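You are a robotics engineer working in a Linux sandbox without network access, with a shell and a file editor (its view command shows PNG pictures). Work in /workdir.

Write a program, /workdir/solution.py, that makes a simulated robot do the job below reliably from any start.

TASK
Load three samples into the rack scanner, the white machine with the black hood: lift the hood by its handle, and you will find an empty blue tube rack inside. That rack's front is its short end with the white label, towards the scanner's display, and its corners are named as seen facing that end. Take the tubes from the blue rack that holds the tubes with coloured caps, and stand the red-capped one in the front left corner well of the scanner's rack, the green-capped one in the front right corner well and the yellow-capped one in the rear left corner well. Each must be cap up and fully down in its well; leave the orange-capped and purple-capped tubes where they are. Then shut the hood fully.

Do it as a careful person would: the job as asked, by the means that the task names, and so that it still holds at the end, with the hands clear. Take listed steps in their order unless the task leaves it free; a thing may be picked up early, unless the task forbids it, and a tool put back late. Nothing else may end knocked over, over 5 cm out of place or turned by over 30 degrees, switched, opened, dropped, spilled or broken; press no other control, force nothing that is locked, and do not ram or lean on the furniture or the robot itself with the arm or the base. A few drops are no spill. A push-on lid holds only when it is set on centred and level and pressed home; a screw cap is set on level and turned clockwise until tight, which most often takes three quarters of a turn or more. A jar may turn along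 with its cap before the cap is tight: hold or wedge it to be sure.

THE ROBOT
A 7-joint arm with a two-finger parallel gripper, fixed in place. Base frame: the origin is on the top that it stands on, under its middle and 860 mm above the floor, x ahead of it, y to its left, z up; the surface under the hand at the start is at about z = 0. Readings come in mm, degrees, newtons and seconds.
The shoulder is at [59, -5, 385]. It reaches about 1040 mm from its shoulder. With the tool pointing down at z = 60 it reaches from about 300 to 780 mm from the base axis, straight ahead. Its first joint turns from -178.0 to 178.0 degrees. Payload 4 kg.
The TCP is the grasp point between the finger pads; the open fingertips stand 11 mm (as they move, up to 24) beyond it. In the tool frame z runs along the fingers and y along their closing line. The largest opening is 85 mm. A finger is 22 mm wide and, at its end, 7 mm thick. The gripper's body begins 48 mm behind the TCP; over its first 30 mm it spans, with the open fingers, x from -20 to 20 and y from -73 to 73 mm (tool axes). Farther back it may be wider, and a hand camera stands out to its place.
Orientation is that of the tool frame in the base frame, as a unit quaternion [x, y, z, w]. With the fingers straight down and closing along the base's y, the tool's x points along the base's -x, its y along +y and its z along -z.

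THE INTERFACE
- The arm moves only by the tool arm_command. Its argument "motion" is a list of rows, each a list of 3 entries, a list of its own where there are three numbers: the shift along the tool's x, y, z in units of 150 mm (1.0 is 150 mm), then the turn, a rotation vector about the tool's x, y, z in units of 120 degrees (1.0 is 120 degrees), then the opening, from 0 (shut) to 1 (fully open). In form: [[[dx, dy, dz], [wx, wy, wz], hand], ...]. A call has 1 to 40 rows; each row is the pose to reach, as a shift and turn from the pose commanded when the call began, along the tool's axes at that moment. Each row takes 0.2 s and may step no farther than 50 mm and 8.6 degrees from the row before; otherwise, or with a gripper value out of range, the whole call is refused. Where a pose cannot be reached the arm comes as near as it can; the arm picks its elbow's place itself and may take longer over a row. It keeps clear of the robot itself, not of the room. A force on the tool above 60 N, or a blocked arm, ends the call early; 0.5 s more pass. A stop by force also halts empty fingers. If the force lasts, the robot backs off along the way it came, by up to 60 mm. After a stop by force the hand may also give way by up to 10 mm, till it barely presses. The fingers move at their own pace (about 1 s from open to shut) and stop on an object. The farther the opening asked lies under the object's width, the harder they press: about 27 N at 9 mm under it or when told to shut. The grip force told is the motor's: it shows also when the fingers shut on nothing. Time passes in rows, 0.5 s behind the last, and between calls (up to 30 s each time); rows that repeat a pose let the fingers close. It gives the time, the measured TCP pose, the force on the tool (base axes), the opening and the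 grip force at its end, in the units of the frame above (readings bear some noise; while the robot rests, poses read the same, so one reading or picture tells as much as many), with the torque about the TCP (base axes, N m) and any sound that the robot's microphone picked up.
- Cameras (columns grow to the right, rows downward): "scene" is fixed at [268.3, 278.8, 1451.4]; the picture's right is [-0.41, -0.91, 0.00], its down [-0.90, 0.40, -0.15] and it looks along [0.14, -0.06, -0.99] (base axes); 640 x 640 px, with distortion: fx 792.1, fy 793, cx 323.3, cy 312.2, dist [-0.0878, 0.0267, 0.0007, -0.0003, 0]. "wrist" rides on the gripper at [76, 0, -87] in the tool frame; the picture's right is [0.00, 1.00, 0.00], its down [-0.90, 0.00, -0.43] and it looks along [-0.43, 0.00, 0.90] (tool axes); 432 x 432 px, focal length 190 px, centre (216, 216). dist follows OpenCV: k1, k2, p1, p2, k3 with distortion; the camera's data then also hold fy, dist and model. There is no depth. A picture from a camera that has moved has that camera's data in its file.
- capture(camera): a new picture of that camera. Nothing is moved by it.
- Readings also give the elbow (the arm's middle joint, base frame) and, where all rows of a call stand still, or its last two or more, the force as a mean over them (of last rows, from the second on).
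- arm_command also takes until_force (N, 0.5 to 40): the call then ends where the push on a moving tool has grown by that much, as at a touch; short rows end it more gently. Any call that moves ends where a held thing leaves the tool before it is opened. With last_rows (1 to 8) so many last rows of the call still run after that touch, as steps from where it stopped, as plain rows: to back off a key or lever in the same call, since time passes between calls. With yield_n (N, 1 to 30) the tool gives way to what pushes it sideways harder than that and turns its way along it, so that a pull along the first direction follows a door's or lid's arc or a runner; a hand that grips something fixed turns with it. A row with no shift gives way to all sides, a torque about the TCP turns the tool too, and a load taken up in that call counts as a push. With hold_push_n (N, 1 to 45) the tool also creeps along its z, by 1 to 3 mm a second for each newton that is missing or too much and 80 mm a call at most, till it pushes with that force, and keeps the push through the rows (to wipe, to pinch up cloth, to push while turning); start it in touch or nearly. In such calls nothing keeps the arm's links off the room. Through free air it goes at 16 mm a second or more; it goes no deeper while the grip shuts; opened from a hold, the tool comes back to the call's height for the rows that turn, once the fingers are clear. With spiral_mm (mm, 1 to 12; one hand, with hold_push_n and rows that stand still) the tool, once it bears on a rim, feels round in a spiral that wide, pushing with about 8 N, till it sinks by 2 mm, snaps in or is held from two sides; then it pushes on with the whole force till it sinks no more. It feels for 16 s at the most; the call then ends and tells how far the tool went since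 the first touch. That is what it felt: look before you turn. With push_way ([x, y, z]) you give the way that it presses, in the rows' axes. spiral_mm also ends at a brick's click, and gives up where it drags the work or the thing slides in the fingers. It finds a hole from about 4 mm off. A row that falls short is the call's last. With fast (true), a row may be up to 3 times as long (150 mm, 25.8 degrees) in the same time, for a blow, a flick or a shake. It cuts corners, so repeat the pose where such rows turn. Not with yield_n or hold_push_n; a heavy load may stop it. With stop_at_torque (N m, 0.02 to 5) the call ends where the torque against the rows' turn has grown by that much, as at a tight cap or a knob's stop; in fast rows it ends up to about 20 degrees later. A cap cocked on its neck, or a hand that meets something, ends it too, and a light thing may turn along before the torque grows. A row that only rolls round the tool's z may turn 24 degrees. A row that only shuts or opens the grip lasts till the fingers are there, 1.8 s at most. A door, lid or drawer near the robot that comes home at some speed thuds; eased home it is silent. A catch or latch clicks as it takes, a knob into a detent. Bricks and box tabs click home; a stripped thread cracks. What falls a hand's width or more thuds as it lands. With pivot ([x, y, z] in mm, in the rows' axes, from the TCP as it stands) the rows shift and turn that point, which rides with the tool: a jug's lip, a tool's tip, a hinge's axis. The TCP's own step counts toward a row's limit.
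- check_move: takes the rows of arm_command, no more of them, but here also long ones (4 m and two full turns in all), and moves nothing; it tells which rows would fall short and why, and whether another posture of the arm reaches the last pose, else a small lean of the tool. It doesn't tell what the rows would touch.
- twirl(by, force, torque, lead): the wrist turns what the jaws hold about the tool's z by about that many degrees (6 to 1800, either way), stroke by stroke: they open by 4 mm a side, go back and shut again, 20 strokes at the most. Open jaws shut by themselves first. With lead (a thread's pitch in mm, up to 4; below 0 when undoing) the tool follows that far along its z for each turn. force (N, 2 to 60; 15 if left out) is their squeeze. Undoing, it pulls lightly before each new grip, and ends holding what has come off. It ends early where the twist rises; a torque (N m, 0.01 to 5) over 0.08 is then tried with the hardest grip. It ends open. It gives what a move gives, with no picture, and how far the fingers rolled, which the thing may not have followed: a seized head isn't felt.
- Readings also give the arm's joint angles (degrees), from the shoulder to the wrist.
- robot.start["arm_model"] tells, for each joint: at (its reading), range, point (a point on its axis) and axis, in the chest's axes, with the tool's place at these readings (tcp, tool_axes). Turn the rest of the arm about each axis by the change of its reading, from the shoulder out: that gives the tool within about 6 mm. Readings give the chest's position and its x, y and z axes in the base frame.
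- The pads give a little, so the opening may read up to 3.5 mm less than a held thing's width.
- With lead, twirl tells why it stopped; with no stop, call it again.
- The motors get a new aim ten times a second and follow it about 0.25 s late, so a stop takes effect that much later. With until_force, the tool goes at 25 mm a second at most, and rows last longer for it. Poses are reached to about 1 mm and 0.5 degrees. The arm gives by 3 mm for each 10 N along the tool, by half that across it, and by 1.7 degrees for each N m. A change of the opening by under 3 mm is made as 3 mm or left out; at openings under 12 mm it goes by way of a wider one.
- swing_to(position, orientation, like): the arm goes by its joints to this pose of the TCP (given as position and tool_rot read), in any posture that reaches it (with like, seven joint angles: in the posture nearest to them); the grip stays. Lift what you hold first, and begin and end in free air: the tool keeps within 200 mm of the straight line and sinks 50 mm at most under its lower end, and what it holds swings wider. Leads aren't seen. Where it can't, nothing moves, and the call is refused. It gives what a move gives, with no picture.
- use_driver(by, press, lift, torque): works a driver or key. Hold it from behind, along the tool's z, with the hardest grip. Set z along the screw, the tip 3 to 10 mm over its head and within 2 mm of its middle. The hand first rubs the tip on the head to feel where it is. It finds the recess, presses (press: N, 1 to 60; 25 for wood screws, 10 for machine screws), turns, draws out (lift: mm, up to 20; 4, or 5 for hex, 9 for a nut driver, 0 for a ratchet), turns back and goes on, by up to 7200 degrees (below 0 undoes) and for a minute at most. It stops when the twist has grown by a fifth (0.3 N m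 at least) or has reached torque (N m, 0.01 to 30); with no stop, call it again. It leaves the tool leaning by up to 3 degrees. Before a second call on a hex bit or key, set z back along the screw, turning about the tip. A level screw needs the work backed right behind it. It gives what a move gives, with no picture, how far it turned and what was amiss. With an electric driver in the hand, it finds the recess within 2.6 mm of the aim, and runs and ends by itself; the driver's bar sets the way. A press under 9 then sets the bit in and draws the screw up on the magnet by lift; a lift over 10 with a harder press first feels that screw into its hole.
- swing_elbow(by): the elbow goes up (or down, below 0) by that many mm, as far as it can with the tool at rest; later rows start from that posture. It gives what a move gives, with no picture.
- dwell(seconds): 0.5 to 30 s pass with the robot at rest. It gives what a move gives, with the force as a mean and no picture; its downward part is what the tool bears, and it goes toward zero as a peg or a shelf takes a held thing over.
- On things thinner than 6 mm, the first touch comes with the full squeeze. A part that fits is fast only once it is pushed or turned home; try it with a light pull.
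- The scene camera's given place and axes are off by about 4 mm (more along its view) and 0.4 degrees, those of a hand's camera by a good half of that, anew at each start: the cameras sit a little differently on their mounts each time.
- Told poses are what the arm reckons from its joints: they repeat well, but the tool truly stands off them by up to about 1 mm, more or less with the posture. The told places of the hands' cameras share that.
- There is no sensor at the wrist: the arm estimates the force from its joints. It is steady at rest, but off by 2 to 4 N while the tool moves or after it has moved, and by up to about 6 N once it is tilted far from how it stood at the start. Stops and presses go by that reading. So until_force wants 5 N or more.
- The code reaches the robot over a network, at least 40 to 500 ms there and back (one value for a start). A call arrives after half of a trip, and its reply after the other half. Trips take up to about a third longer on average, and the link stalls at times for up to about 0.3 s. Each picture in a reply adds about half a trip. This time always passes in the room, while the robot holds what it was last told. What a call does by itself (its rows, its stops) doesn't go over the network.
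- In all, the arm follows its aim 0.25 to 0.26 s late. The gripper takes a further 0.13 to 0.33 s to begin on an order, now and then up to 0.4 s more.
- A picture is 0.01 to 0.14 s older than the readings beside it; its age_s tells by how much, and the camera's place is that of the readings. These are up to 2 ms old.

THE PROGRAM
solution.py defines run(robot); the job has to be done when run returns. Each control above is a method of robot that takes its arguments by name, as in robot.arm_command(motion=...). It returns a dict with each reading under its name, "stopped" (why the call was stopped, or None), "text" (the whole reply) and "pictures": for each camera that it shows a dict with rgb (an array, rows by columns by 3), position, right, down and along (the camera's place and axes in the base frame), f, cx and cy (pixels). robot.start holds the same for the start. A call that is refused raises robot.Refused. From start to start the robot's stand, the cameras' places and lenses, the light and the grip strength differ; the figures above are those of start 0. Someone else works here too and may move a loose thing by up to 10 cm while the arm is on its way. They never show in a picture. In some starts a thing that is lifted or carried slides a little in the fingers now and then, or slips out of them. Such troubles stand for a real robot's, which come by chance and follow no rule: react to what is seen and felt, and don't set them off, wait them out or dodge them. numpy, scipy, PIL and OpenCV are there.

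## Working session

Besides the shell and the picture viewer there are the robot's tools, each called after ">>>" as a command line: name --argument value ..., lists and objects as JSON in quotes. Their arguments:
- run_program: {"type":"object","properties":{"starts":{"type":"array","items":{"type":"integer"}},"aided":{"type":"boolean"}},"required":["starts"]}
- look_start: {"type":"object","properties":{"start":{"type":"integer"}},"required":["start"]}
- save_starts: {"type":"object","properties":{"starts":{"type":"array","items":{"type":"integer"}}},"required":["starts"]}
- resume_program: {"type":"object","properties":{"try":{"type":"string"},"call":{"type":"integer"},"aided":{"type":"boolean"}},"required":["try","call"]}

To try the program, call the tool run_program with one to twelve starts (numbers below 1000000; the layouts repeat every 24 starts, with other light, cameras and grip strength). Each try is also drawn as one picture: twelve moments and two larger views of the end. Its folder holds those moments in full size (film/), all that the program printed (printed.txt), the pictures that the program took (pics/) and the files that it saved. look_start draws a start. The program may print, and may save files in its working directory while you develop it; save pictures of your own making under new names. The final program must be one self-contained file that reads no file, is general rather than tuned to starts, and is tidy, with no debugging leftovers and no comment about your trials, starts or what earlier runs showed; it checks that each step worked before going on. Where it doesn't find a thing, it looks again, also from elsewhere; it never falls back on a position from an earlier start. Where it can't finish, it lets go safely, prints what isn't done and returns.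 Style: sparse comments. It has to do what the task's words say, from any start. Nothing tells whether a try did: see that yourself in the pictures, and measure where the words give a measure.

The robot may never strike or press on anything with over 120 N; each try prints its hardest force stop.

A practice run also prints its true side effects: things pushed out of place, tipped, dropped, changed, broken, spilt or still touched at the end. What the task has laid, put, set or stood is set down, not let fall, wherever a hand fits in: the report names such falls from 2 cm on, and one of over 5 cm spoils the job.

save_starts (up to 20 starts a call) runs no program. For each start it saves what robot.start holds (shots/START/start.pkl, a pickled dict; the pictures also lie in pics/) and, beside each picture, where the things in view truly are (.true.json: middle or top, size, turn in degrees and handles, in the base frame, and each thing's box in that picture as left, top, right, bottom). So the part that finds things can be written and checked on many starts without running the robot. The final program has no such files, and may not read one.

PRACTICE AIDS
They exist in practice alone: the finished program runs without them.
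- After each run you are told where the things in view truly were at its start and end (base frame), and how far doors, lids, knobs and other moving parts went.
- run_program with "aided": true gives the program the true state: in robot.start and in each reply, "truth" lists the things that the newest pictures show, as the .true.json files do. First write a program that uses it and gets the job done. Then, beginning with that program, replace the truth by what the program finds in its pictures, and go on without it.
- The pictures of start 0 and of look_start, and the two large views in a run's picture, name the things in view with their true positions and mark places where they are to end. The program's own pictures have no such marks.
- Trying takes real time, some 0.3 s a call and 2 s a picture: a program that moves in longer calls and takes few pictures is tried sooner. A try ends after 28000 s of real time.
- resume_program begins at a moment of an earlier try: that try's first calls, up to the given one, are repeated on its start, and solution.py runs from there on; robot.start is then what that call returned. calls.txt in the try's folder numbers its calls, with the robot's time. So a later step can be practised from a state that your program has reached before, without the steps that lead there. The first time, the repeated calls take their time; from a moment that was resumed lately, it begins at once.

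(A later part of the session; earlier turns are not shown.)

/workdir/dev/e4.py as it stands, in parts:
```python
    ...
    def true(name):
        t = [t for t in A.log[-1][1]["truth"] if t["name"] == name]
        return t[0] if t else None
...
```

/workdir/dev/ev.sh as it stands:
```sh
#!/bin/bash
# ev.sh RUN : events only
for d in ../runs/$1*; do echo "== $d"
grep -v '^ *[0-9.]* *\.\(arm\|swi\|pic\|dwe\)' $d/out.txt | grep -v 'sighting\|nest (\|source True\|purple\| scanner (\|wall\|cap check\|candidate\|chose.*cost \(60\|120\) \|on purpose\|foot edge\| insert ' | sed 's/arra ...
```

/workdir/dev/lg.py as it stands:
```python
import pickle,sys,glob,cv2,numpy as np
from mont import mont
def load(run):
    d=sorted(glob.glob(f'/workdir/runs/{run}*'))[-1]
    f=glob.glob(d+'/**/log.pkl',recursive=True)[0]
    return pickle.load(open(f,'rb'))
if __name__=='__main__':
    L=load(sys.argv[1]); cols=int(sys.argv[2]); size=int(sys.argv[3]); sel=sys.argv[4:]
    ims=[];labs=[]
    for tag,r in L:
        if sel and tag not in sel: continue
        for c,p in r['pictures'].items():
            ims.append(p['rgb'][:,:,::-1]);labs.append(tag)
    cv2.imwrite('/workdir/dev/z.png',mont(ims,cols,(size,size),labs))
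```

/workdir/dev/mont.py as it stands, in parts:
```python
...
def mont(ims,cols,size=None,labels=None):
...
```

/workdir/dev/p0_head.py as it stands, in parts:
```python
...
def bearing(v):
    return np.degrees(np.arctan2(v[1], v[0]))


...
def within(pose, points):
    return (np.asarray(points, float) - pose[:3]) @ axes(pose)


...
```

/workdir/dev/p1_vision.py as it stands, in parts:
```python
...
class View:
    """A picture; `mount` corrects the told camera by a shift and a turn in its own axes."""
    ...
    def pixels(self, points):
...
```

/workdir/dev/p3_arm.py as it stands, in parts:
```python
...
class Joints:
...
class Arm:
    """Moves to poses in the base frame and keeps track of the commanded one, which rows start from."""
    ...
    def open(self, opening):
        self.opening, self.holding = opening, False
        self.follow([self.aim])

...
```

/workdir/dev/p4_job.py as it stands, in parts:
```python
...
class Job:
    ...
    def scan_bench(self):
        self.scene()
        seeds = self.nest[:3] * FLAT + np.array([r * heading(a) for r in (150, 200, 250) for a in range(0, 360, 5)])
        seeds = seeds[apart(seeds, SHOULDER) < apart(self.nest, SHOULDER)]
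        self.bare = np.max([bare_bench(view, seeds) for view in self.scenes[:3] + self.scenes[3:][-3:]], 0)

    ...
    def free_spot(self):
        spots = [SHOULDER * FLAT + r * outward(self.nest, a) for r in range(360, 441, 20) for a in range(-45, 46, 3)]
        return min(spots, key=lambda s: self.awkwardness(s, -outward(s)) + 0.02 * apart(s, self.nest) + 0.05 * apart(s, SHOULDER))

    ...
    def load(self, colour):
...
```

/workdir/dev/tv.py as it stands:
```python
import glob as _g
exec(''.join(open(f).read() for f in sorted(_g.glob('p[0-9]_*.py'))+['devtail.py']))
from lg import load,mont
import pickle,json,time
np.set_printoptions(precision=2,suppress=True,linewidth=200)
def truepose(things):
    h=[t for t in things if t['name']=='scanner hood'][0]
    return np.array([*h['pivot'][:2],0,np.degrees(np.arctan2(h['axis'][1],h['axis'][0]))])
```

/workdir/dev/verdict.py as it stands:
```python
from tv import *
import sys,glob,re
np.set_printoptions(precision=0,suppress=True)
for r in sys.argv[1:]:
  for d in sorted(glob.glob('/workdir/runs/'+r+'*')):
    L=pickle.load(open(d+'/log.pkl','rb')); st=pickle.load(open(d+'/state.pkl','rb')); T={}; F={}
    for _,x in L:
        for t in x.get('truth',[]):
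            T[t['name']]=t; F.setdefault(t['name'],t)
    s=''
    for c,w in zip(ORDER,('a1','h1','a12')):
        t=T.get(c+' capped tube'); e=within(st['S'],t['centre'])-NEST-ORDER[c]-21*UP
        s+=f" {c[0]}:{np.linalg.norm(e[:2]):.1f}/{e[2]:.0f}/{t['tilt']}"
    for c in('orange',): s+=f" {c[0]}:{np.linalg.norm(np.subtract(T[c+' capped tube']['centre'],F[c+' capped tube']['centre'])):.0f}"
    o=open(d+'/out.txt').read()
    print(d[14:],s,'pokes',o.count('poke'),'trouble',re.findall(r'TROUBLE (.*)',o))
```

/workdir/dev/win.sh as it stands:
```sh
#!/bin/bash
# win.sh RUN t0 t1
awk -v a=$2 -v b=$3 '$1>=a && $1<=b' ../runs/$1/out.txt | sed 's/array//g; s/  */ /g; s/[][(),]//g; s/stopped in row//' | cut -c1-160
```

>>> run_program --starts '[21,22,23,24,25,26,27,28,29,30,31,32]' --aided true

```text
start 21: the program ran to its end; ended at 422 s after 200 calls; force stops 0; side effects: none; picture: runs/019_start21/film.png
truly, at the start (base frame, mm): scanner hood middle [616.0, 374.0, 113.0], turned to -0.0 degrees (shut 0.0, open 100.0); green capped tube middle [381.0, -44.0, 21.0], turned -135.0 degrees; sample rack middle [748.0, -121.0, 366.0], turned -135.0 degrees; stored tube middle [784.0, -16.0, 233.0], turned -45.0 degrees; stored tube middle [790.0, -9.0, 233.0], turned -180.0 degrees; stored tube middle [797.0, -3.0, 233.0], turned 45.0 degrees; stored tube middle [803.0, 4.0, 233.0], turned -90.0 degrees; stored tube middle [809.0, 10.0, 233.0], turned 135.0 degrees; stored tube middle [816.0, 16.0, 233.0], turned 0.0 degrees; stored tube middle [650.0, -150.0, 233.0], turned -135.0 degrees; stored tube middle [822.0, 23.0, 233.0], turned -135.0 degrees; stored tube middle [644.0, -156.0, 233.0], turned 0.0 degrees; stored tube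 middle [637.0, -162.0, 233.0], turned 135.0 degrees; stored tube middle [657.0, -156.0, 233.0], turned -90.0 degrees; stored tube middle [828.0, 16.0, 233.0], turned -90.0 degrees; stored tube middle [631.0, -169.0, 233.0], turned -90.0 degrees
truly, at the end (base frame, mm): scanner hood middle [616.0, 374.0, 113.0], turned to -0.0 degrees (shut 0.0, open 100.0); scan key middle [500.0, 416.0, 30.0], slid to -0.0 (shut 0.0, open 2.0); rack scanner middle [615.0, 375.0, 43.0], turned -135.0 degrees; tube reader middle [453.0, 241.0, 31.0], turned -135.0 degrees; rack scanner cord middle [752.0, 210.0, 9.0]; tube reader cord middle [598.0, 108.0, 7.0]; rack scanner plug middle [819.0, 143.0, 72.0], turned -135.0 degrees; window sponge middle [523.0, 28.0, 16.0]
truly, parts that move: scanner hood turns from 0 (shut) to 100 (open) degrees: -0 at the start, -0 to 100 on the way, -0 at the end; scan key slides from 0 (shut) to 2 (open) mm: -0 at the start, -0 to -0 on the way, -0 at the end; clear key slides from 0 (shut) to 2 (open) mm: -0 at the start, -0 to -0 on the way, -0 at the end
red tube: it slipped out of the fingers
red tube: the hand met something on its way down

start 22: the program ran to its end; ended at 253 s after 108 calls; force stops 0; side effects: none; picture: runs/019_start22/film.png
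truly, at the start (base frame, mm): scanner hood middle [616.0, 374.0, 113.0], turned to -0.0 degrees (shut 0.0, open 100.0); green capped tube middle [381.0, -44.0, 21.0], turned -135.0 degrees; empty rack well h1 top [558.0, 388.0, 76.0], turned -135.0 degrees; stored tube middle [691.0, -108.0, 376.0], turned 90.0 degrees; stored tube middle [697.0, -102.0, 376.0], turned -45.0 degrees; stored tube middle [697.0, -115.0, 376.0], turned 135.0 degrees; stored tube middle [704.0, -121.0, 376.0], turned -180.0 degrees; stock rack middle [749.0, -121.0, 494.0], turned -135.0 degrees; sample rack middle [748.0, -121.0, 366.0], turned -135.0 degrees; stored tube middle [650.0, -150.0, 233.0], turned -135.0 degrees; stored tube middle [644.0, -156.0, 233.0], turned 0.0 degrees; stock rack middle [748.0, -120.0, 553.0], turned -135.0 degrees; stored tube middle [637.0, -162.0, 233.0], turned 135.0 degrees; stored tube middle [631.0, -169.0, 233.0], turned -90.0 degrees; stored tube middle [625.0, -175.0, 233.0], turned 45.0 degrees; stored tube middle [618.0, -181.0, 233.0], turned -180.0 degrees
truly, at the end (base frame, mm): scanner hood middle [616.0, 374.0, 113.0], turned to -0.0 degrees (shut 0.0, open 100.0); rack scanner middle [615.0, 375.0, 43.0], turned -135.0 degrees; tube reader middle [453.0, 241.0, 31.0], turned -135.0 degrees; clear key middle [400.0, 257.0, 21.0], slid to -0.0 (shut 0.0, open 2.0); rack scanner cord middle [752.0, 210.0, 9.0]; tube reader cord middle [598.0, 108.0, 7.0]; rack scanner plug middle [819.0, 143.0, 72.0], turned -135.0 degrees; window sponge middle [523.0, 28.0, 16.0]
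truly, parts that move: scanner hood turns from 0 (shut) to 100 (open) degrees: -0 at the start, -0 to 100 on the way, -0 at the end; scan key slides from 0 (shut) to 2 (open) mm: -0 at the start, -0 to -0 on the way, -0 at the end; clear key slides from 0 (shut) to 2 (open) mm: -0 at the start, -0 to -0 on the way, -0 at the end

start 23: the program ran to its end; ended at 303 s after 139 calls; force stops 0; side effects: none; picture: runs/019_start23/film.png
truly, at the start (base frame, mm): scanner hood middle [616.0, 374.0, 113.0], turned to -0.0 degrees (shut 0.0, open 100.0); red capped tube middle [426.0, 1.0, 21.0], turned -135.0 degrees; yellow capped tube middle [400.0, -25.0, 21.0], turned -135.0 degrees; green capped tube middle [381.0, -44.0, 21.0], turned -135.0 degrees; empty rack well h1 top [558.0, 388.0, 76.0], turned -135.0 degrees
truly, at the end (base frame, mm): scanner hood middle [616.0, 374.0, 113.0], turned to -0.0 degrees (shut 0.0, open 100.0); scan key middle [500.0, 416.0, 30.0], slid to -0.0 (shut 0.0, open 2.0); rack scanner middle [615.0, 375.0, 43.0], turned -135.0 degrees; tube reader middle [453.0, 241.0, 31.0], turned -135.0 degrees; clear key middle [400.0, 257.0, 21.0], slid to -0.0 (shut 0.0, open 2.0); rack scanner cord middle [752.0, 210.0, 9.0]; tube reader cord middle [598.0, 108.0, 7.0]; rack scanner plug middle [819.0, 143.0, 72.0], turned -135.0 degrees; window sponge middle [523.0, 28.0, 16.0]
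truly, parts that move: scanner hood turns from 0 (shut) to 100 (open) degrees: -0 at the start, -0 to 100 on the way, -0 at the end; scan key slides from 0 (shut) to 2 (open) mm: -0 at the start, -0 to -0 on the way, -0 at the end; clear key slides from 0 (shut) to 2 (open) mm: -0 at the start, -0 to -0 on the way, -0 at the end
red tube: it slipped out of the fingers

start 24: the program ran to its end; ended at 247 s after 108 calls; force stops 0; side effects: none; picture: runs/019_start24/film.png
truly, at the start (base frame, mm): scanner hood middle [581.0, 338.0, 113.0], turned to -0.0 degrees (shut 0.0, open 100.0)
truly, at the end (base frame, mm): scanner hood middle [581.0, 338.0, 113.0], turned to -0.0 degrees (shut 0.0, open 100.0); rack scanner middle [580.0, 339.0, 43.0], turned -135.0 degrees; tube reader middle [417.0, 205.0, 31.0], turned -135.0 degrees; rack scanner cord middle [717.0, 174.0, 9.0]; tube reader cord middle [562.0, 73.0, 7.0]; rack scanner plug middle [784.0, 108.0, 72.0], turned -135.0 degrees; window sponge middle [488.0, -7.0, 16.0]
truly, parts that move: scanner hood turns from 0 (shut) to 100 (open) degrees: -0 at the start, -0 to 100 on the way, -0 at the end; scan key slides from 0 (shut) to 2 (open) mm: -0 at the start, -0 to -0 on the way, -0 at the end; clear key slides from 0 (shut) to 2 (open) mm: -0 at the start, -0 to -0 on the way, -0 at the end

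start 25: the program ran to its end; ended at 251 s after 108 calls; force stops 0; side effects: none; picture: runs/019_start25/film.png
truly, at the start (base frame, mm): scanner hood middle [750.0, -122.0, 113.0], turned to -0.0 degrees (shut 0.0, open 100.0); empty rack well h1 top [718.0, -71.0, 76.0], turned 180.0 degrees
truly, at the end (base frame, mm): scanner hood middle [750.0, -122.0, 113.0], turned to -0.0 degrees (shut 0.0, open 100.0); rack scanner middle [750.0, -120.0, 43.0], turned 180.0 degrees; tube reader middle [540.0, -100.0, 31.0], turned 180.0 degrees; rack scanner cord middle [730.0, -334.0, 9.0]; tube reader cord middle [549.0, -296.0, 7.0]; rack scanner plug middle [730.0, -428.0, 72.0], turned 180.0 degrees; window sponge middle [440.0, -300.0, 16.0]
truly, parts that move: scanner hood turns from 0 (shut) to 100 (open) degrees: -0 at the start, -0 to 100 on the way, -0 at the end; scan key slides from 0 (shut) to 2 (open) mm: -0 at the start, -0 to -0 on the way, -0 at the end; clear key slides from 0 (shut) to 2 (open) mm: -0 at the start, -0 to -0 on the way, -0 at the end

start 26: the program ran to its end; ended at 238 s after 109 calls; force stops 0; side effects: none; picture: runs/019_start26/film.png
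truly, at the start (base frame, mm): scanner hood middle [616.0, 374.0, 113.0], turned to -0.0 degrees (shut 0.0, open 100.0); empty rack well h1 top [558.0, 388.0, 76.0], turned -135.0 degrees; stored tube middle [691.0, -108.0, 376.0], turned 90.0 degrees; stored tube middle [697.0, -115.0, 376.0], turned 135.0 degrees; stored tube middle [704.0, -121.0, 376.0], turned -180.0 degrees; stored tube middle [710.0, -127.0, 376.0], turned -135.0 degrees; stored tube middle [717.0, -134.0, 376.0], turned -90.0 degrees; stored tube middle [723.0, -140.0, 376.0], turned -45.0 degrees; stored tube middle [644.0, -156.0, 233.0], turned 0.0 degrees; stored tube middle [637.0, -162.0, 233.0], turned 135.0 degrees; stored tube middle [631.0, -169.0, 233.0], turned -90.0 degrees; stored tube middle [625.0, -175.0, 233.0], turned 45.0 degrees; stored tube middle [618.0, -181.0, 233.0], turned -180.0 degrees; stored tube middle [729.0, -146.0, 376.0], turned 0.0 degrees; stored tube middle [612.0, -188.0, 233.0], turned -45.0 degrees; sample rack middle [748.0, -121.0, 366.0], turned -135.0 degrees
truly, at the end (base frame, mm): scanner hood middle [616.0, 374.0, 113.0], turned to -0.0 degrees (shut 0.0, open 100.0); rack scanner middle [615.0, 375.0, 43.0], turned -135.0 degrees; tube reader middle [453.0, 241.0, 31.0], turned -135.0 degrees; rack scanner cord middle [752.0, 210.0, 9.0]; tube reader cord middle [598.0, 108.0, 7.0]; rack scanner plug middle [819.0, 143.0, 72.0], turned -135.0 degrees; window sponge middle [523.0, 28.0, 16.0]
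truly, parts that move: scanner hood turns from 0 (shut) to 100 (open) degrees: -0 at the start, -0 to 100 on the way, -0 at the end; scan key slides from 0 (shut) to 2 (open) mm: -0 at the start, -0 to -0 on the way, -0 at the end; clear key slides from 0 (shut) to 2 (open) mm: -0 at the start, -0 to -0 on the way, -0 at the end

start 27: the program ran to its end; ended at 408 s after 188 calls; force stops 0; side effects: none; picture: runs/019_start27/film.png
truly, at the start (base frame, mm): scanner hood middle [581.0, 338.0, 113.0], turned to -0.0 degrees (shut 0.0, open 100.0); tube reader middle [417.0, 205.0, 31.0], turned -135.0 degrees
truly, at the end (base frame, mm): scanner hood middle [581.0, 338.0, 113.0], turned to -0.0 degrees (shut 0.0, open 100.0); rack scanner middle [580.0, 339.0, 43.0], turned -135.0 degrees; tube reader middle [417.0, 205.0, 31.0], turned -135.0 degrees; rack scanner cord middle [717.0, 174.0, 9.0]; tube reader cord middle [562.0, 73.0, 7.0]; rack scanner plug middle [784.0, 108.0, 72.0], turned -135.0 degrees; window sponge middle [488.0, -7.0, 16.0]
truly, parts that move: scanner hood turns from 0 (shut) to 100 (open) degrees: -0 at the start, -0 to 99.9 on the way, -0 at the end; scan key slides from 0 (shut) to 2 (open) mm: -0 at the start, -0 to -0 on the way, -0 at the end; clear key slides from 0 (shut) to 2 (open) mm: -0 at the start, -0 to -0 on the way, -0 at the end
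green tube: it slipped out of the fingers

start 28: the program ran to its end; ended at 499 s after 295 calls; force stops 0; side effects: none; picture: runs/019_start28/film.png
truly, at the start (base frame, mm): scanner hood middle [122.0, 750.0, 113.0], turned to -0.0 degrees (shut 0.0, open 100.0); empty rack well h1 top [71.0, 718.0, 76.0], turned -90.0 degrees; tube reader middle [100.0, 540.0, 31.0], turned -90.0 degrees
truly, at the end (base frame, mm): scanner hood middle [258.0, 750.0, 162.0], turned to 100.0 degrees (shut 0.0, open 100.0); empty rack well a1 top [70.0, 782.0, 76.0], turned -90.0 degrees; empty rack well a12 top [169.0, 782.0, 76.0], turned -90.0 degrees; green capped tube middle [70.0, 720.0, 95.0], turned 19.0 degrees; empty rack well h1 top [70.0, 719.0, 76.0], turned -90.0 degrees; scan key middle [10.0, 698.0, 30.0], slid to -0.0 (shut 0.0, open 2.0); tube cap middle [70.0, 720.0, 116.0], turned 11.0 degrees; empty tube rack middle [119.0, 751.0, 87.0], turned -90.0 degrees; rack scanner middle [120.0, 750.0, 43.0], turned -90.0 degrees; tube cap middle [169.0, 782.0, 116.0], turned 61.0 degrees; clear key middle [52.0, 515.0, 21.0], slid to -0.0 (shut 0.0, open 2.0); tube reader middle [100.0, 540.0, 31.0], turned -90.0 degrees; rack scanner cord middle [334.0, 730.0, 9.0]; tube reader cord middle [296.0, 549.0, 7.0]
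truly, parts that move: scanner hood turns from 0 (shut) to 100 (open) degrees: -0 at the start, -0 to 100 on the way, 100 at the end; scan key slides from 0 (shut) to 2 (open) mm: -0 at the start, -0 to -0 on the way, -0 at the end; clear key slides from 0 (shut) to 2 (open) mm: -0 at the start, -0 to -0 on the way, -0 at the end
red tube: it slipped out of the fingers
red tube: it slipped out of the fingers
Not done: the red-capped tube is not in its well.
Not done: the hood is not shut.

start 29: the program ran to its end; ended at 237 s after 108 calls; force stops 0; side effects: none; picture: runs/019_start29/film.png
truly, at the start (base frame, mm): scanner hood middle [616.0, 374.0, 113.0], turned to -0.0 degrees (shut 0.0, open 100.0); red capped tube middle [426.0, 1.0, 21.0], turned -135.0 degrees; yellow capped tube middle [400.0, -25.0, 21.0], turned -135.0 degrees; green capped tube middle [381.0, -44.0, 21.0], turned -135.0 degrees; tube reader middle [453.0, 241.0, 31.0], turned -135.0 degrees
truly, at the end (base frame, mm): scanner hood middle [616.0, 374.0, 113.0], turned to -0.0 degrees (shut 0.0, open 100.0); rack scanner middle [615.0, 375.0, 43.0], turned -135.0 degrees; tube reader middle [453.0, 241.0, 31.0], turned -135.0 degrees; rack scanner cord middle [752.0, 210.0, 9.0]; tube reader cord middle [598.0, 108.0, 7.0]; rack scanner plug middle [819.0, 143.0, 72.0], turned -135.0 degrees; window sponge middle [523.0, 28.0, 16.0]
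truly, parts that move: scanner hood turns from 0 (shut) to 100 (open) degrees: -0 at the start, -0 to 100 on the way, -0 at the end; scan key slides from 0 (shut) to 2 (open) mm: -0 at the start, -0 to -0 on the way, -0 at the end; clear key slides from 0 (shut) to 2 (open) mm: -0 at the start, -0 to -0 on the way, -0 at the end

start 30: the program ran to its end; ended at 264 s after 108 calls; force stops 0; side effects: none; picture: runs/019_start30/film.png
truly, at the start (base frame, mm): scanner hood middle [581.0, 338.0, 113.0], turned to -0.0 degrees (shut 0.0, open 100.0); yellow capped tube middle [365.0, -60.0, 21.0], turned -135.0 degrees; green capped tube middle [346.0, -79.0, 21.0], turned -135.0 degrees; tube reader middle [417.0, 205.0, 31.0], turned -135.0 degrees; stored tube middle [828.0, 28.0, 376.0], turned 90.0 degrees
truly, at the end (base frame, mm): scanner hood middle [581.0, 338.0, 113.0], turned to -0.0 degrees (shut 0.0, open 100.0); rack scanner middle [580.0, 340.0, 43.0], turned -135.0 degrees; tube reader middle [417.0, 205.0, 31.0], turned -135.0 degrees; rack scanner cord middle [717.0, 174.0, 9.0]; tube reader cord middle [562.0, 73.0, 7.0]; rack scanner plug middle [784.0, 108.0, 72.0], turned -135.0 degrees; window sponge middle [488.0, -7.0, 16.0]
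truly, parts that move: scanner hood turns from 0 (shut) to 100 (open) degrees: -0 at the start, -0 to 100 on the way, -0 at the end; scan key slides from 0 (shut) to 2 (open) mm: -0 at the start, -0 to -0 on the way, -0 at the end; clear key slides from 0 (shut) to 2 (open) mm: -0 at the start, -0 to -0 on the way, -0 at the end

start 31: the program ran to its end; ended at 253 s after 111 calls; force stops 0; side effects: none; picture: runs/019_start31/film.png
truly, at the start (base frame, mm): scanner hood middle [122.0, 750.0, 113.0], turned to -0.0 degrees (shut 0.0, open 100.0); empty rack well h1 top [71.0, 718.0, 76.0], turned -90.0 degrees; tube reader middle [100.0, 540.0, 31.0], turned -90.0 degrees; window sponge middle [300.0, 440.0, 16.0]; sample rack middle [565.0, 493.0, 366.0], turned -90.0 degrees; stock rack middle [565.0, 494.0, 494.0], turned -90.0 degrees; stock rack middle [565.0, 373.0, 494.0], turned -90.0 degrees
truly, at the end (base frame, mm): scanner hood middle [122.0, 750.0, 113.0], turned to -0.0 degrees (shut 0.0, open 100.0); rack scanner middle [120.0, 750.0, 43.0], turned -90.0 degrees; tube reader middle [100.0, 540.0, 31.0], turned -90.0 degrees; rack scanner cord middle [334.0, 730.0, 9.0]; tube reader cord middle [296.0, 549.0, 7.0]; rack scanner plug middle [428.0, 730.0, 72.0], turned -90.0 degrees; window sponge middle [300.0, 440.0, 16.0]
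truly, parts that move: scanner hood turns from 0 (shut) to 100 (open) degrees: -0 at the start, -0 to 100 on the way, -0 at the end; scan key slides from 0 (shut) to 2 (open) mm: -0 at the start, -0 to -0 on the way, -0 at the end; clear key slides from 0 (shut) to 2 (open) mm: -0 at the start, -0 to -0 on the way, -0 at the end

start 32: the program ran to its end; ended at 231 s after 108 calls; force stops 0; side effects: none; picture: runs/019_start32/film.png
truly, at the start (base frame, mm): scanner hood middle [616.0, 374.0, 113.0], turned to -0.0 degrees (shut 0.0, open 100.0); red capped tube middle [426.0, 1.0, 21.0], turned -135.0 degrees; yellow capped tube middle [400.0, -25.0, 21.0], turned -135.0 degrees; green capped tube middle [381.0, -44.0, 21.0], turned -135.0 degrees; stock rack middle [749.0, -121.0, 494.0], turned -135.0 degrees; stored tube middle [778.0, -22.0, 233.0], turned 90.0 degrees; stock rack middle [748.0, -120.0, 553.0], turned -135.0 degrees; stored tube middle [790.0, -9.0, 233.0], turned -180.0 degrees; stored tube middle [797.0, -3.0, 233.0], turned 45.0 degrees; stored tube middle [803.0, 4.0, 233.0], turned -90.0 degrees; stored tube middle [784.0, -28.0, 233.0], turned 135.0 degrees; stored tube middle [809.0, 10.0, 233.0], turned 135.0 degrees; stored tube middle [816.0, 16.0, 233.0], turned 0.0 degrees; stored tube middle [822.0, 23.0, 233.0], turned -135.0 degrees; stored tube middle [650.0, -150.0, 233.0], turned -135.0 degrees; stored tube middle [644.0, -156.0, 233.0], turned 0.0 degrees
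truly, at the end (base frame, mm): scanner hood middle [616.0, 374.0, 113.0], turned to -0.0 degrees (shut 0.0, open 100.0); scan key middle [500.0, 416.0, 30.0], slid to -0.0 (shut 0.0, open 2.0); rack scanner middle [615.0, 375.0, 43.0], turned -135.0 degrees; tube reader middle [453.0, 241.0, 31.0], turned -135.0 degrees; rack scanner cord middle [752.0, 210.0, 9.0]; tube reader cord middle [598.0, 108.0, 7.0]; rack scanner plug middle [819.0, 143.0, 72.0], turned -135.0 degrees; window sponge middle [523.0, 28.0, 16.0]
truly, parts that move: scanner hood turns from 0 (shut) to 100 (open) degrees: -0 at the start, -0 to 100 on the way, -0 at the end; scan key slides from 0 (shut) to 2 (open) mm: -0 at the start, -0 to -0 on the way, -0 at the end; clear key slides from 0 (shut) to 2 (open) mm: -0 at the start, -0 to -0 on the way, -0 at the end
```

```bash
cd /workdir/dev; python verdict.py 019; ./ev.sh 019_start28; ./ev.sh 019_start21
```

```text
019_start21  r:0.4/0/0 g:1.0/0/0 y:0.4/0/0 o:1 pokes 4 trouble ['it slipped out of the fingers [-283.2   -7.8  158.6]', 'the hand met something on its way down [-266.9   85.    64.3]']
019_start22  r:1.1/0/0 g:1.6/0/0 y:0.6/0/0 o:1 pokes 3 trouble []
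019_start23  r:1.4/0/0 g:1.1/0/0 y:0.4/0/0 o:0 pokes 4 trouble ['it slipped out of the fingers [-139.3   75.9  162.3]']
019_start24  r:1.3/0/0 g:0.6/0/0 y:1.3/0/0 o:0 pokes 3 trouble []
019_start25  r:0.7/0/0 g:0.7/0/0 y:0.7/0/0 o:0 pokes 3 trouble []
019_start26  r:1.1/0/0 g:1.6/0/0 y:1.3/0/0 o:1 pokes 3 trouble []
019_start27  r:1.4/0/0 g:2.0/0/0 y:1.4/0/0 o:0 pokes 7 trouble ['it slipped out of the fingers [-121.9   88.5  164.3]']
019_start28  r:620.1/-91/89 g:1.6/0/0 y:0.7/0/0 o:0 pokes 2 trouble ['it slipped out of the fingers [-305.6  -12.4  160.5]', 'it slipped out of the fingers [-401.3  215.4  165. ]']
019_start29  r:1.3/0/0 g:1.6/0/0 y:2.2/0/0 o:1 pokes 3 trouble []
019_start30  r:0.4/0/0 g:1.1/0/0 y:0.4/0/0 o:0 pokes 3 trouble []
019_start31  r:1.6/0/0 g:1.6/0/0 y:0.7/0/0 o:0 pokes 4 trouble []
019_start32  r:0.4/0/0 g:0.6/0/0 y:0.4/0/0 o:0 pokes 3 trouble []
== ../runs/019_start28
 92.1 chose -396.6 -36.6 53.2 roll -90.66 cost 0 43.72 crowd 1.43 16 tilt 15.0
 104.7 TROUBLE it slipped out of the fingers -305.6 -12.4 160.5
 124.9 stray -289.9 4.7 4.   0.7 -0.7 0.  'true' -304. -11. 4. -43.0 89
 124.9 chose -303.3 -8.7 27.7 roll 64.47 cost 0.58 27.83 crowd 0 18.0 tilt 0.0
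 143.8 touch down 0.66
 149.0 REFUSED swing_to it found no way there; nothing moved
 154.5 TROUBLE it slipped out of the fingers -401.3 215.4 165. 
 156.3 REFUSED swing_to it found no way there; nothing moved
 164.2 REFUSED swing_to it found no way there; nothing moved
 191.2 stray None 'true' -586. 196. 4. 34.0 89
 200.5 stray None 'true' -586. 196. 4. 34.0 89
 214.3 stray None 'true' -586. 196. 4. 34.0 89
 228.9 stray None 'true' -586. 196. 4. 34.0 89
 232.9 REFUSED swing_to it found no way there; nothing moved
 249.1 stray None 'true' -586. 196. 4. 34.0 89
 259.1 stray None 'true' -586. 196. 4. 34.0 89
 275.7 stray None 'true' -586. 196. 4. 34.0 89
 290.3 stray None 'true' -586. 196. 4. 34.0 89
 297.6 chose -457.7 -38.7 53.2 roll -120.66 cost 0 52.8 crowd 1.43 16 tilt 15.0
 323.2 poke 0. 0.  0.7 -0.1 sunk 23.61 of 24.37
 337.6 chose -432.9 -36.8 53.4 roll -90.72 cost 0 45.72 crowd 1.43 16 tilt 15.0
 362.4 poke 0. 0. 0.4 0.2 sunk 22.8 of 24.45
 377.3 REFUSED swing_to it found no way there; nothing moved
 399.9 stray None 'true' -586. 196. 4. 34.0 89
 409.1 stray None 'true' -586. 196. 4. 34.0 89
 422.9 stray None 'true' -586. 196. 4. 34.0 89
 437.0 stray None 'true' -586. 196. 4. 34.0 89
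 440.9 REFUSED swing_to it found no way there; nothing moved
 457.1 stray None 'true' -586. 196. 4. 34.0 89
 467.1 stray None 'true' -586. 196. 4. 34.0 89
 483.8 stray None 'true' -586. 196. 4. 34.0 89
 498.6 stray None 'true' -586. 196. 4. 34.0 89
== ../runs/019_start21
 104.5 chose -394.5 -37.3 53.2 roll -100.72 cost 0 45.99 crowd 1.43 16 tilt 15.0
 120.2 TROUBLE it slipped out of the fingers -283.2 -7.8 158.6
 145.5 stray -269.2 66.3 4.  -0.6 0.8 0.  'true' -265.9 87.7 4.  37.0 89
 145.5 chose -267.2 85.1 27.7 roll -77.79 cost 3.76 16.54 crowd 0 18.0 tilt 0.0
 153.5 touch down 40.56
 153.5 TROUBLE the hand met something on its way down -266.9 85. 64.3
 180.2 stray -269.3 66.6 4.  -0.6 0.8 0.  'true' -265.9 87.7 4.  37.0 89
 180.2 chose -277.7 85.4 24.8 roll -161.52 cost 139.86 192.4 crowd 0 52.43 tilt -4.0
 194.8 touch down 0.08
 245.9 stray -284.6 236.1 4.  -0.7 -0.7 0.  'true' -305.5 234.8 4.  137.0 89
 265.4 touch down -0.25
 285.6 poke 0. 0.  0.4 -0.1 sunk -0.34 of 15.66
 291.1 poke -0.6 -0.  -1.1 -0.2 sunk 16.26 of 15.66
 310.8 chose -456.8 -39.2 53.  roll -120.71 cost 0 59.6 crowd 1.43 16 tilt 15.0
 340.4 poke 0. 0. -0.1 0.2 sunk 23.18 of 24.32
 357.1 chose -430.1 -38.1 53.2 roll -110.73 cost 0 50.56 crowd 1.43 16 tilt 15.0
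 385.9 poke 0. 0. 0.4 0.1 sunk 23.27 of 24.61
 421.2 hood -0.4 0.6 1.8 -0.1
```

```bash
cd /workdir/dev && ./win.sh 019_start28 96 108 | cut -c1-170; echo ...;  ./win.sh 019_start28 124 200 | grep -v candidate | cut -c1-170; grep -c REFUSED ../runs/01[5-9]*/out.txt | grep -v ':0'
```

```text
 98.5 .arm 39 10 -396.3 -36.4 53.2 F -0.4 1.7 -0.4 g 16.0 79 50 8 114 25 20 -126 
 99.9 .arm 40 1 -396.5 -36.4 53.1 F -0.3 1.8 -0.5 g 8.4 79 50 8 114 25 20 -126 
 102.1 .arm 41 8 -396.7 -36.2 165.4 F 0.0 1.8 -2.1 g 8.4 75 35 2 113 23 38 -120 
 104.7 .swi 42 0 -305.6 -12.4 160.5 F 1.2 0.7 -0.2 g 0.0 82 39 4 104 21 36 -96 the held thing left the tool; the commanded pose is now the measured one thud
 104.7 TROUBLE it slipped out of the fingers -305.6 -12.4 160.5
 106.1 .arm 43 4 -306.7 -12.4 180.6 F 0.6 1.3 -1.3 g 20.0 82 37 3 104 21 39 -95 
 106.1 chose -322.4 82.9 129.4 roll -71.03 cost 60 60.15 crowd 0 20 tilt 15.0
...
 124.9 .arm 62 5 -261.6 84.2 110.  F -0.6 1.4 -1.0 g 20.0 92 46 2 101 26 33 -102 
 124.9 .pic 20 wrist
 124.9 stray -289.9 4.7 4.   0.7 -0.7 0.  'true' -304. -11. 4. -43.0 89
 124.9 .pic 21 scene
 124.9 chose -303.3 -8.7 27.7 roll 64.47 cost 0.58 27.83 crowd 0 18.0 tilt 0.0
 135.2 .swi 65 0 -303.1 -8.3 109.6 F 0.1 2.0 -0.7 g 20.0 69 46 -2 101 3 34 62 
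 136.4 .arm 66 3 -303.1 -8.4 104.9 F 0.7 2.6 -1.2 g 16.8 69 46 -2 101 4 33 62 
 141.1 .arm 67 20 -303.3 -8.4 29.9 F -0.9 1.4 0.1 g 16.8 70 55 -1 101 3 24 62 
 143.8 .arm 68 14 -303.6 -8.5 24.4 F 0.0 1.7 0.3 g 16.8 70 56 -1 101 3 24 62  11: TOUCH 
 143.8 touch down 0.66
 145.0 .arm 69 3 -303.4 -8.3 25.4 F 0.4 1.9 -0.6 g 16.8 70 56 -1 101 3 24 62 
 146.4 .arm 70 1 -303.4 -8.3 25.4 F 0.4 1.7 -0.6 g 7.6 70 56 -1 101 3 24 62 
 149.0 .arm 71 10 -303.3 -8.8 164.8 F -0.3 1.0 -2.3 g 7.6 68 39 -4 99 4 41 61 
 149.0 REFUSED swing_to it found no way there; nothing moved
 154.5 .arm 72 18 -401.3 215.4 165.  F -0.6 1.7 -0.5 g 0.0 98 30 -4 122 4 28 -3  18: the held thing left the tool; the commanded pose is now the measured one th
 154.5 TROUBLE it slipped out of the fingers -401.3 215.4 165. 
 156.3 .arm 73 4 -401.5 215.7 185.3 F 0.4 -0.1 -1.6 g 20.0 94 27 -9 121 7 32 -7 
 156.3 chose -442.7 302.9 129.4 roll -90.62 cost 60 79.87 crowd 0 20 tilt 15.0
 156.3 REFUSED swing_to it found no way there; nothing moved
 164.2 .arm 74 24 -442.5 303. 164.9 F 1.8 1.7 0.4 g 20.0 100 39 -41 122 55 49 -156 
 164.2 REFUSED swing_to it found no way there; nothing moved
 165.1 .arm 75 1 -442.4 303. 165.  F 1.9 1.9 0.5 g 20.0 100 38 -41 122 55 49 -156 
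 166.5 .arm 76 4 -442.9 302.8 129.4 F 0.3 1.1 0.0 g 20.0 103 43 -37 123 61 45 -162 
 166.5 .pic 22 wrist
 167.7 .arm 78 4 -480.8 284.6 129.5 F 1.3 1.9 -0.7 g 20.0 104 41 -38 131 66 42 -171 
 167.7 chose -409.2 118.9 129.4 roll 90.62 cost 60 98.27 crowd 0 20 tilt 15.0
 183.7 .swi 79 0 -409.4 119.5 164.6 F 0.0 1.1 -0.7 g 20.0 71 31 -1 124 -26 32 127 
 184.5 .swi 80 0 -409.4 119.5 164.7 F -0.3 0.8 -0.8 g 20.0 71 31 -1 124 -26 32 127 
 186.0 .arm 81 4 -409.1 118.9 129.4 F -0.9 1.9 0.0 g 20.0 69 36 -3 124 -30 26 131 
 186.0 .pic 23 wrist
 187.6 .arm 83 4 -354.7 114.3 129.5 F -1.5 1.5 0.2 g 20.0 73 39 0 114 -28 32 126 
 187.6 .pic 24 wrist
 189.4 .arm 85 5 -413.4 71.1 129.5 F -1.7 1.4 -1.0 g 20.0 63 37 -2 122 -27 29 135 
 189.4 .pic 25 wrist
 191.2 .arm 87 5 -464.3 123. 129.3 F -1.7 0.5 0.9 g 20.0 64 34 -7 134 -33 19 137 
 191.2 .pic 26 wrist
 191.2 stray None 'true' -586. 196. 4. 34.0 89
 191.2 chose -264.7 -83.4 129.4 roll 84.91 cost 60 61.17 crowd 0 20 tilt 15.0
 194.4 .arm 89 11 -265.3 -83.3 165.3 F -0.2 0.4 -0.9 g 20.0 62 46 11 86 -29 53 114 
 195.6 .swi 90 0 -264.9 -83.6 165.  F -0.8 2.2 -0.5 g 20.0 56 46 1 86 -21 51 107 
 197.1 .arm 91 4 -264.4 -83.7 129.  F -1.2 1.7 0.2 g 20.0 56 50 0 87 -21 46 109 
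 197.1 .pic 27 wrist
 198.7 .arm 93 4 -312.5 -55.5 129.1 F -0.5 2.4 0.0 g 20.0 54 45 -2 99 -22 39 111 
 198.7 .pic 28 wrist
../runs/015_start4/out.txt:1
../runs/019_start28/out.txt:6
```

View /workdir/runs/019_start28/film.png

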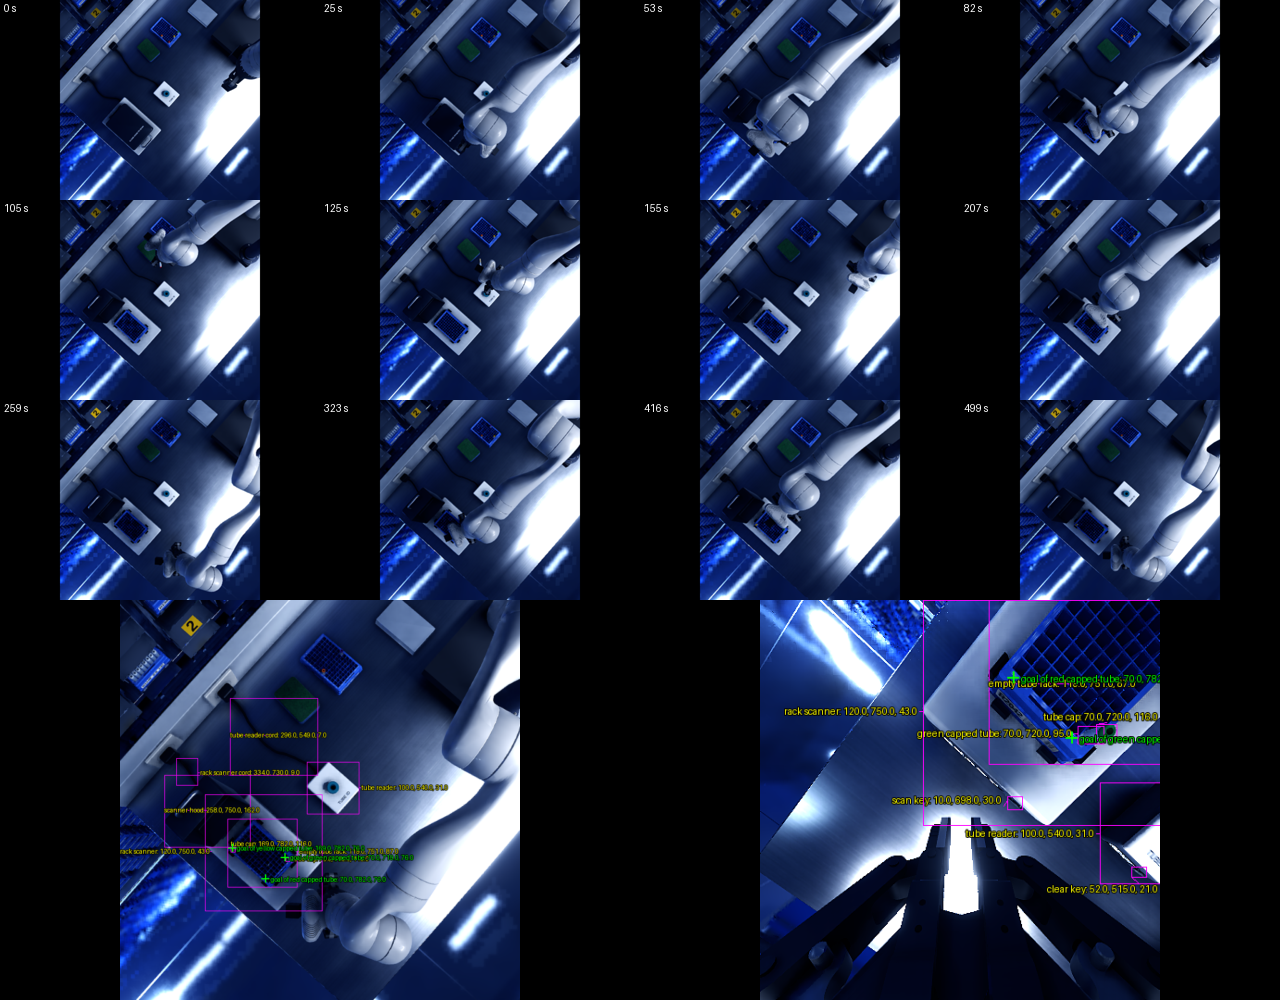

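```bash
cd /workdir/dev && python - <<'E'
from tv import *
import glob,json
s=pickle.load(open('/workdir/shots/0/start.pkl','rb'))
m=s['arm_model']; print({k:np.round(v,1).tolist() for k,v in m.items()})
from collections import Counter
C={}
for d in sorted(glob.glob('/workdir/shots/*'),key=lambda x:int(x.split('/')[-1])):
    n=d.split('/')[-1]; s=pickle.load(open(d+'/start.pkl','rb'))
    T=[t for f in glob.glob(d+'/pics/*.true.json') for t in (lambda j:j if isinstance(j,list) else j.get('things',[]))(json.load(open(f)))]
    h=[t for t in T if t['name']=='scanner hood']
    C.setdefault(str(h and (h[0]['pivot'],round(bearing(h[0]['axis'])))),[]).append(n)
for k,v in C.items(): print(k,' '.join(v))
E
```

```text
Traceback (most recent call last):
  File "<stdin>", line 4, in <module>
numpy._core._exceptions._UFuncOutputCastingError: Cannot cast ufunc 'multiply' output from dtype('float64') to dtype('bool') with casting rule 'same_kind'
```

>>> save_starts --starts '[33,34,35,36,37,38,39,40,41,42,43,44,45,46,47,5000,5001,5002,777777,777778]'

```text
shots/33: start.pkl, pics/000_scene.true.json, pics/000_wrist.true.json
shots/34: start.pkl, pics/000_scene.true.json, pics/000_wrist.true.json
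shots/35: start.pkl, pics/000_scene.true.json, pics/000_wrist.true.json
shots/36: start.pkl, pics/000_scene.true.json, pics/000_wrist.true.json
shots/37: start.pkl, pics/000_scene.true.json, pics/000_wrist.true.json
shots/38: start.pkl, pics/000_scene.true.json, pics/000_wrist.true.json
shots/39: start.pkl, pics/000_scene.true.json, pics/000_wrist.true.json
shots/40: start.pkl, pics/000_scene.true.json, pics/000_wrist.true.json
shots/41: start.pkl, pics/000_scene.true.json, pics/000_wrist.true.json
shots/42: start.pkl, pics/000_scene.true.json, pics/000_wrist.true.json
shots/43: start.pkl, pics/000_scene.true.json, pics/000_wrist.true.json
shots/44: start.pkl, pics/000_scene.true.json, pics/000_wrist.true.json
shots/45: start.pkl, pics/000_scene.true.json, pics/000_wrist.true.json
shots/46: start.pkl, pics/000_scene.true.json, pics/000_wrist.true.json
shots/47: start.pkl, pics/000_scene.true.json, pics/000_wrist.true.json
shots/5000: start.pkl, pics/000_scene.true.json, pics/000_wrist.true.json
shots/5001: start.pkl, pics/000_scene.true.json, pics/000_wrist.true.json
shots/5002: start.pkl, pics/000_scene.true.json, pics/000_wrist.true.json
shots/777777: start.pkl, pics/000_scene.true.json, pics/000_wrist.true.json
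shots/777778: start.pkl, pics/000_scene.true.json, pics/000_wrist.true.json
```

```bash
cd /workdir/dev && cat > stands.py <<'E'
from tv import *
import glob,json
s=pickle.load(open('/workdir/shots/0/start.pkl','rb'))
m=s['arm_model']; print({k:m[k] for k in ('at','range','point')})
C={}
for d in sorted(glob.glob('/workdir/shots/*'),key=lambda x:int(x.split('/')[-1])):
    n=d.split('/')[-1]; s=pickle.load(open(d+'/start.pkl','rb'))
    T=[t for f in glob.glob(d+'/pics/*.true.json') for t in (lambda j:j if isinstance(j,list) else j.get('things',[]))(json.load(open(f)))]
    h=[t for t in T if t['name']=='scanner hood']
    C.setdefault(str(h and (h[0]['pivot'],round(bearing(h[0]['axis'])))),[]).append(n)
for k,v in C.items(): print(k,' '.join(v))
E
python stands.py
```

```text
{'at': [-7.18, 30.6, -45.89, 69.4, 21.41, 88.25, 144.98], 'range': [[-175.0, 175.0], [-126.0, 126.0], [-175.0, 175.0], [2.0, 145.0], [-175.0, 175.0], [-117.0, 117.0], [-175.0, 175.0]], 'point': [[60.0, 0.0, -128.3], [59.3, -5.3, 0.0], [164.8, -25.0, 181.1], [267.7, -33.5, 364.5], [434.9, 91.1, 360.9], [521.4, 152.0, 357.8], [521.5, 152.4, 190.4]]}
([643.0, 276.0, 80.0], 45) 0 3 6 9 33 102 105 5001 777777
([750.0, -210.0, 80.0], 0) 1
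([679.0, 311.0, 80.0], 45) 2 5 8 11 12 13 14 15 16 17 18 19 20 21 22 23 35 36 37 38 39 40 41 42 43 44 45 46 47 101 104 107 108 109 110 111 112 113 114 115 116 117 118 119 5000
([210.0, 750.0, 80.0], 90) 4 7 10 34 100 103 106 5002 777778
```

```bash
cd /workdir/dev && sed -n 66,74p ../runs/019_start28/calls.txt | cut -c1-150; grep -B4 -A1 REFUSED ../runs/015_start4/out.txt | cut -c1-150; echo; for d in ../runs/00[3-9]* ../runs/01*; do [ -f $d/out.txt ] && grep -B3 "left the tool" $d/out.txt | grep '\.arm\|\.swi' | cut -c1-62 | sed "s|^|${d#../runs/}|"; done
```

```text
66 136.4 s arm_command
67 141.1 s arm_command
68 143.8 s arm_command
69 145.0 s arm_command
70 146.4 s arm_command
71 149.0 s arm_command
72 154.5 s arm_command
73 156.3 s arm_command
74 164.2 s arm_command
 177.0 touch down -6.12
 178.2     .arm 98 3 [-407.2  -39.6   59.7] F [-0.2, 0.9, 0.4] g 16.6 [62, 47, 1, 118, -3, 16, -151]  
 179.7     .arm 99 1 [-407.2  -39.6   59.7] F [0.0, 1.0, 0.5] g 8.1 [62, 47, 1, 118, -3, 16, -151]  
 182.1     .arm 100 9 [-407.4  -39.7  165.1] F [0.5, 0.7, -1.6] g 8.1 [62, 32, 1, 116, -1, 32, -152]  
 182.1 REFUSED swing_to it found no way there; nothing moved
 191.0     .arm 101 40 [-404.8  240.2  165.6] F [2.3, 0.6, -1.4] g 8.1 [61, 55, -71, 120, 65, 59, 43]  

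012_start3  93.9     .arm 43 1 [-400.5  -44.7   53.1] F [0.4, 1.0, 1.9] 
012_start3  95.5     .arm 44 4 [-400.8  -45.    81.3] F [1.8, 1.5, -1.5]
012_start3  97.1     .arm 45 4 [-400.5  -45.   165.5] F [1.4, 1.5, -0.4]
012_start3  99.2     .arm 46 17 [-271.8   17.4  164.9] F [1.4, 1.8, -0.3
014_start1 168.3     .arm 72 9 [-120.    89.2  164.8] F [-0.2, 1.6, 0.7]
014_start1 170.3     .arm 74 8 [-55.   90.3 164.2] F [-1.5, 0.7, 1.2] g 
015_start0 212.1     .arm 91 11 [-456.2  -41.4   52.8] F [2.2, -0.3, 3.1
015_start0 213.5     .arm 92 1 [-456.1  -41.6   52.9] F [1.7, -0.3, 3.1]
015_start0 216.1     .arm 93 9 [-455.9  -41.6  165.5] F [1.1, -0.7, 1.7]
015_start0 222.6     .swi 94 0 [-134.    76.2  163.2] F [1.7, -0.8, 0.6]
015_start0 273.6     .arm 123 3 [-116.2  -44.6   25.7] F [1.8, -0.2, 0.3
015_start0 275.4     .arm 124 1 [-116.2  -44.5   25.7] F [1.8, -0.1, 0.5
015_start0 278.2     .arm 125 10 [-116.3  -44.3  165.9] F [1.2, -0.9, -0
015_start0 279.8     .arm 126 5 [-116.7  -44.9  220.6] F [0.5, -0.5, -0.
015_start1 548.0     .arm 260 1 [-332.7  238.9   26.3] F [-1.2, 0.6, 1.7
015_start1 550.6     .arm 261 9 [-332.9  239.1  165.4] F [-1.7, 0.6, 1.0
015_start1 553.8     .arm 262 11 [-363.9   55.7  164.8] F [-0.9, 0.3, 1.
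015_start1 555.1     .arm 263 8 [-363.5   55.6  116.8] F [-1.4, 0.5, 1.6
016_start3 341.3     .arm 163 3 [-249.7  -40.5   25. ] F [0.5, -0.2, 1.1
016_start3 342.8     .arm 164 1 [-249.7  -40.5   25. ] F [0.6, -0.2, 1.1
016_start3 345.5     .arm 165 10 [-250.   -40.8  165.1] F [1.2, 1.6, 0.8
016_start3 347.9     .arm 166 16 [-251.9   79.   165.1] F [1.0, 0.5, 1.6
016_start3 585.1     .arm 303 1 [-254.3  254.6   26.6] F [1.2, 0.5, 0.4]
016_start3 587.7     .arm 304 9 [-254.7  254.8  165.4] F [1.5, 0.0, 0.0]
016_start3 589.4     .arm 305 3 [-254.6  254.6  164.7] F [1.4, -0.1, -0.
016_start3 591.0     .arm 306 8 [-253.9  254.4   77.8] F [1.7, 1.5, 1.1]
019_start21 112.7     .arm 39 11 [-394.4  -37.6   53.4] F [-0.7, -1.3, -2
019_start21 114.3     .arm 40 1 [-394.5  -37.5   53.4] F [-0.7, -1.3, -2.
019_start21 116.8     .arm 41 9 [-394.5  -37.3  165.4] F [0.6, -0.6, -4.5
019_start21 120.2     .swi 42 0 [-283.2   -7.8  158.6] F [0.7, -1.2, -2.2
019_start23 109.2     .arm 39 11 [-394.2  -37.3   52.9] F [0.0, -1.4, 1.0
019_start23 110.6     .arm 40 1 [-394.3  -37.2   53.1] F [0.0, -1.5, 1.2]
019_start23 113.2     .arm 41 9 [-393.9  -37.1  165.8] F [-1.0, 0.0, -0.3
019_start23 118.9     .swi 42 0 [-139.3   75.9  162.3] F [-1.1, -1.0, -0.
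019_start27 157.2     .arm 61 11 [-457.1  -41.4   53.1] F [0.3, -0.5, 1.6
019_start27 158.7     .arm 62 1 [-457.1  -41.4   53.2] F [0.3, -0.5, 1.8]
019_start27 161.3     .arm 63 9 [-456.9  -40.5  165.1] F [0.2, 0.2, -0.2]
019_start27 168.4     .swi 64 0 [-121.9   88.5  164.3] F [0.3, 0.7, 0.6] 
019_start28  98.5     .arm 39 10 [-396.3  -36.4   53.2] F [-0.4, 1.7, -0.
019_start28  99.9     .arm 40 1 [-396.5  -36.4   53.1] F [-0.3, 1.8, -0.5
019_start28 102.1     .arm 41 8 [-396.7  -36.2  165.4] F [0.0, 1.8, -2.1]
019_start28 104.7     .swi 42 0 [-305.6  -12.4  160.5] F [1.2, 0.7, -0.2]
019_start28 146.4     .arm 70 1 [-303.4   -8.3   25.4] F [0.4, 1.7, -0.6]
019_start28 149.0     .arm 71 10 [-303.3   -8.8  164.8] F [-0.3, 1.0, -2.
019_start28 154.5     .arm 72 18 [-401.3  215.4  165. ] F [-0.6, 1.7, -0.
```

```bash
cd /workdir/dev && cat > bare.py <<'E'
from tv import *
import sys,glob
ims=[];labs=[]
for d in [x for r in sys.argv[1:] for x in sorted(glob.glob('/workdir/runs/'+r+'*'))]:
    L=pickle.load(open(d+'/log.pkl','rb')); st=pickle.load(open(d+'/state.pkl','rb'))
    j=Job.__new__(Job); j.scanner,j.nest,j.source,j.caps,j.wall,j.shut=st['scanner'],st['nest'],st['source'],{},[],False
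    j.scenes=[View(x['pictures']['scene']) for _,x in L if 'scene' in x['pictures']][:3]; j.scene=lambda:0
    j.arm=Arm.__new__(Arm); j.arm.joints=Joints(pickle.load(open('/workdir/shots/0/start.pkl','rb')))
    j.scan_bench(); s=j.free_spot()
    im=j.scenes[0].rgb[...,::-1].copy(); im=255*(im/255)**0.6; im[...,2]=np.where(j.bare>0,im[...,2]*0.8,255); im[...,:2]*=0.8; im=im.astype(np.uint8)
    cv2.circle(im,tuple(j.scenes[0].pixels(s).astype(int)),8,(0,255,0),3)
    ims.append(im);labs.append(d[-7:]+str(within(st['S'],s)[:2].round()))
cv2.imwrite('z.png',mont(ims,4,(380,380),labs))
E
python bare.py 019
```

```text
(no output)
```

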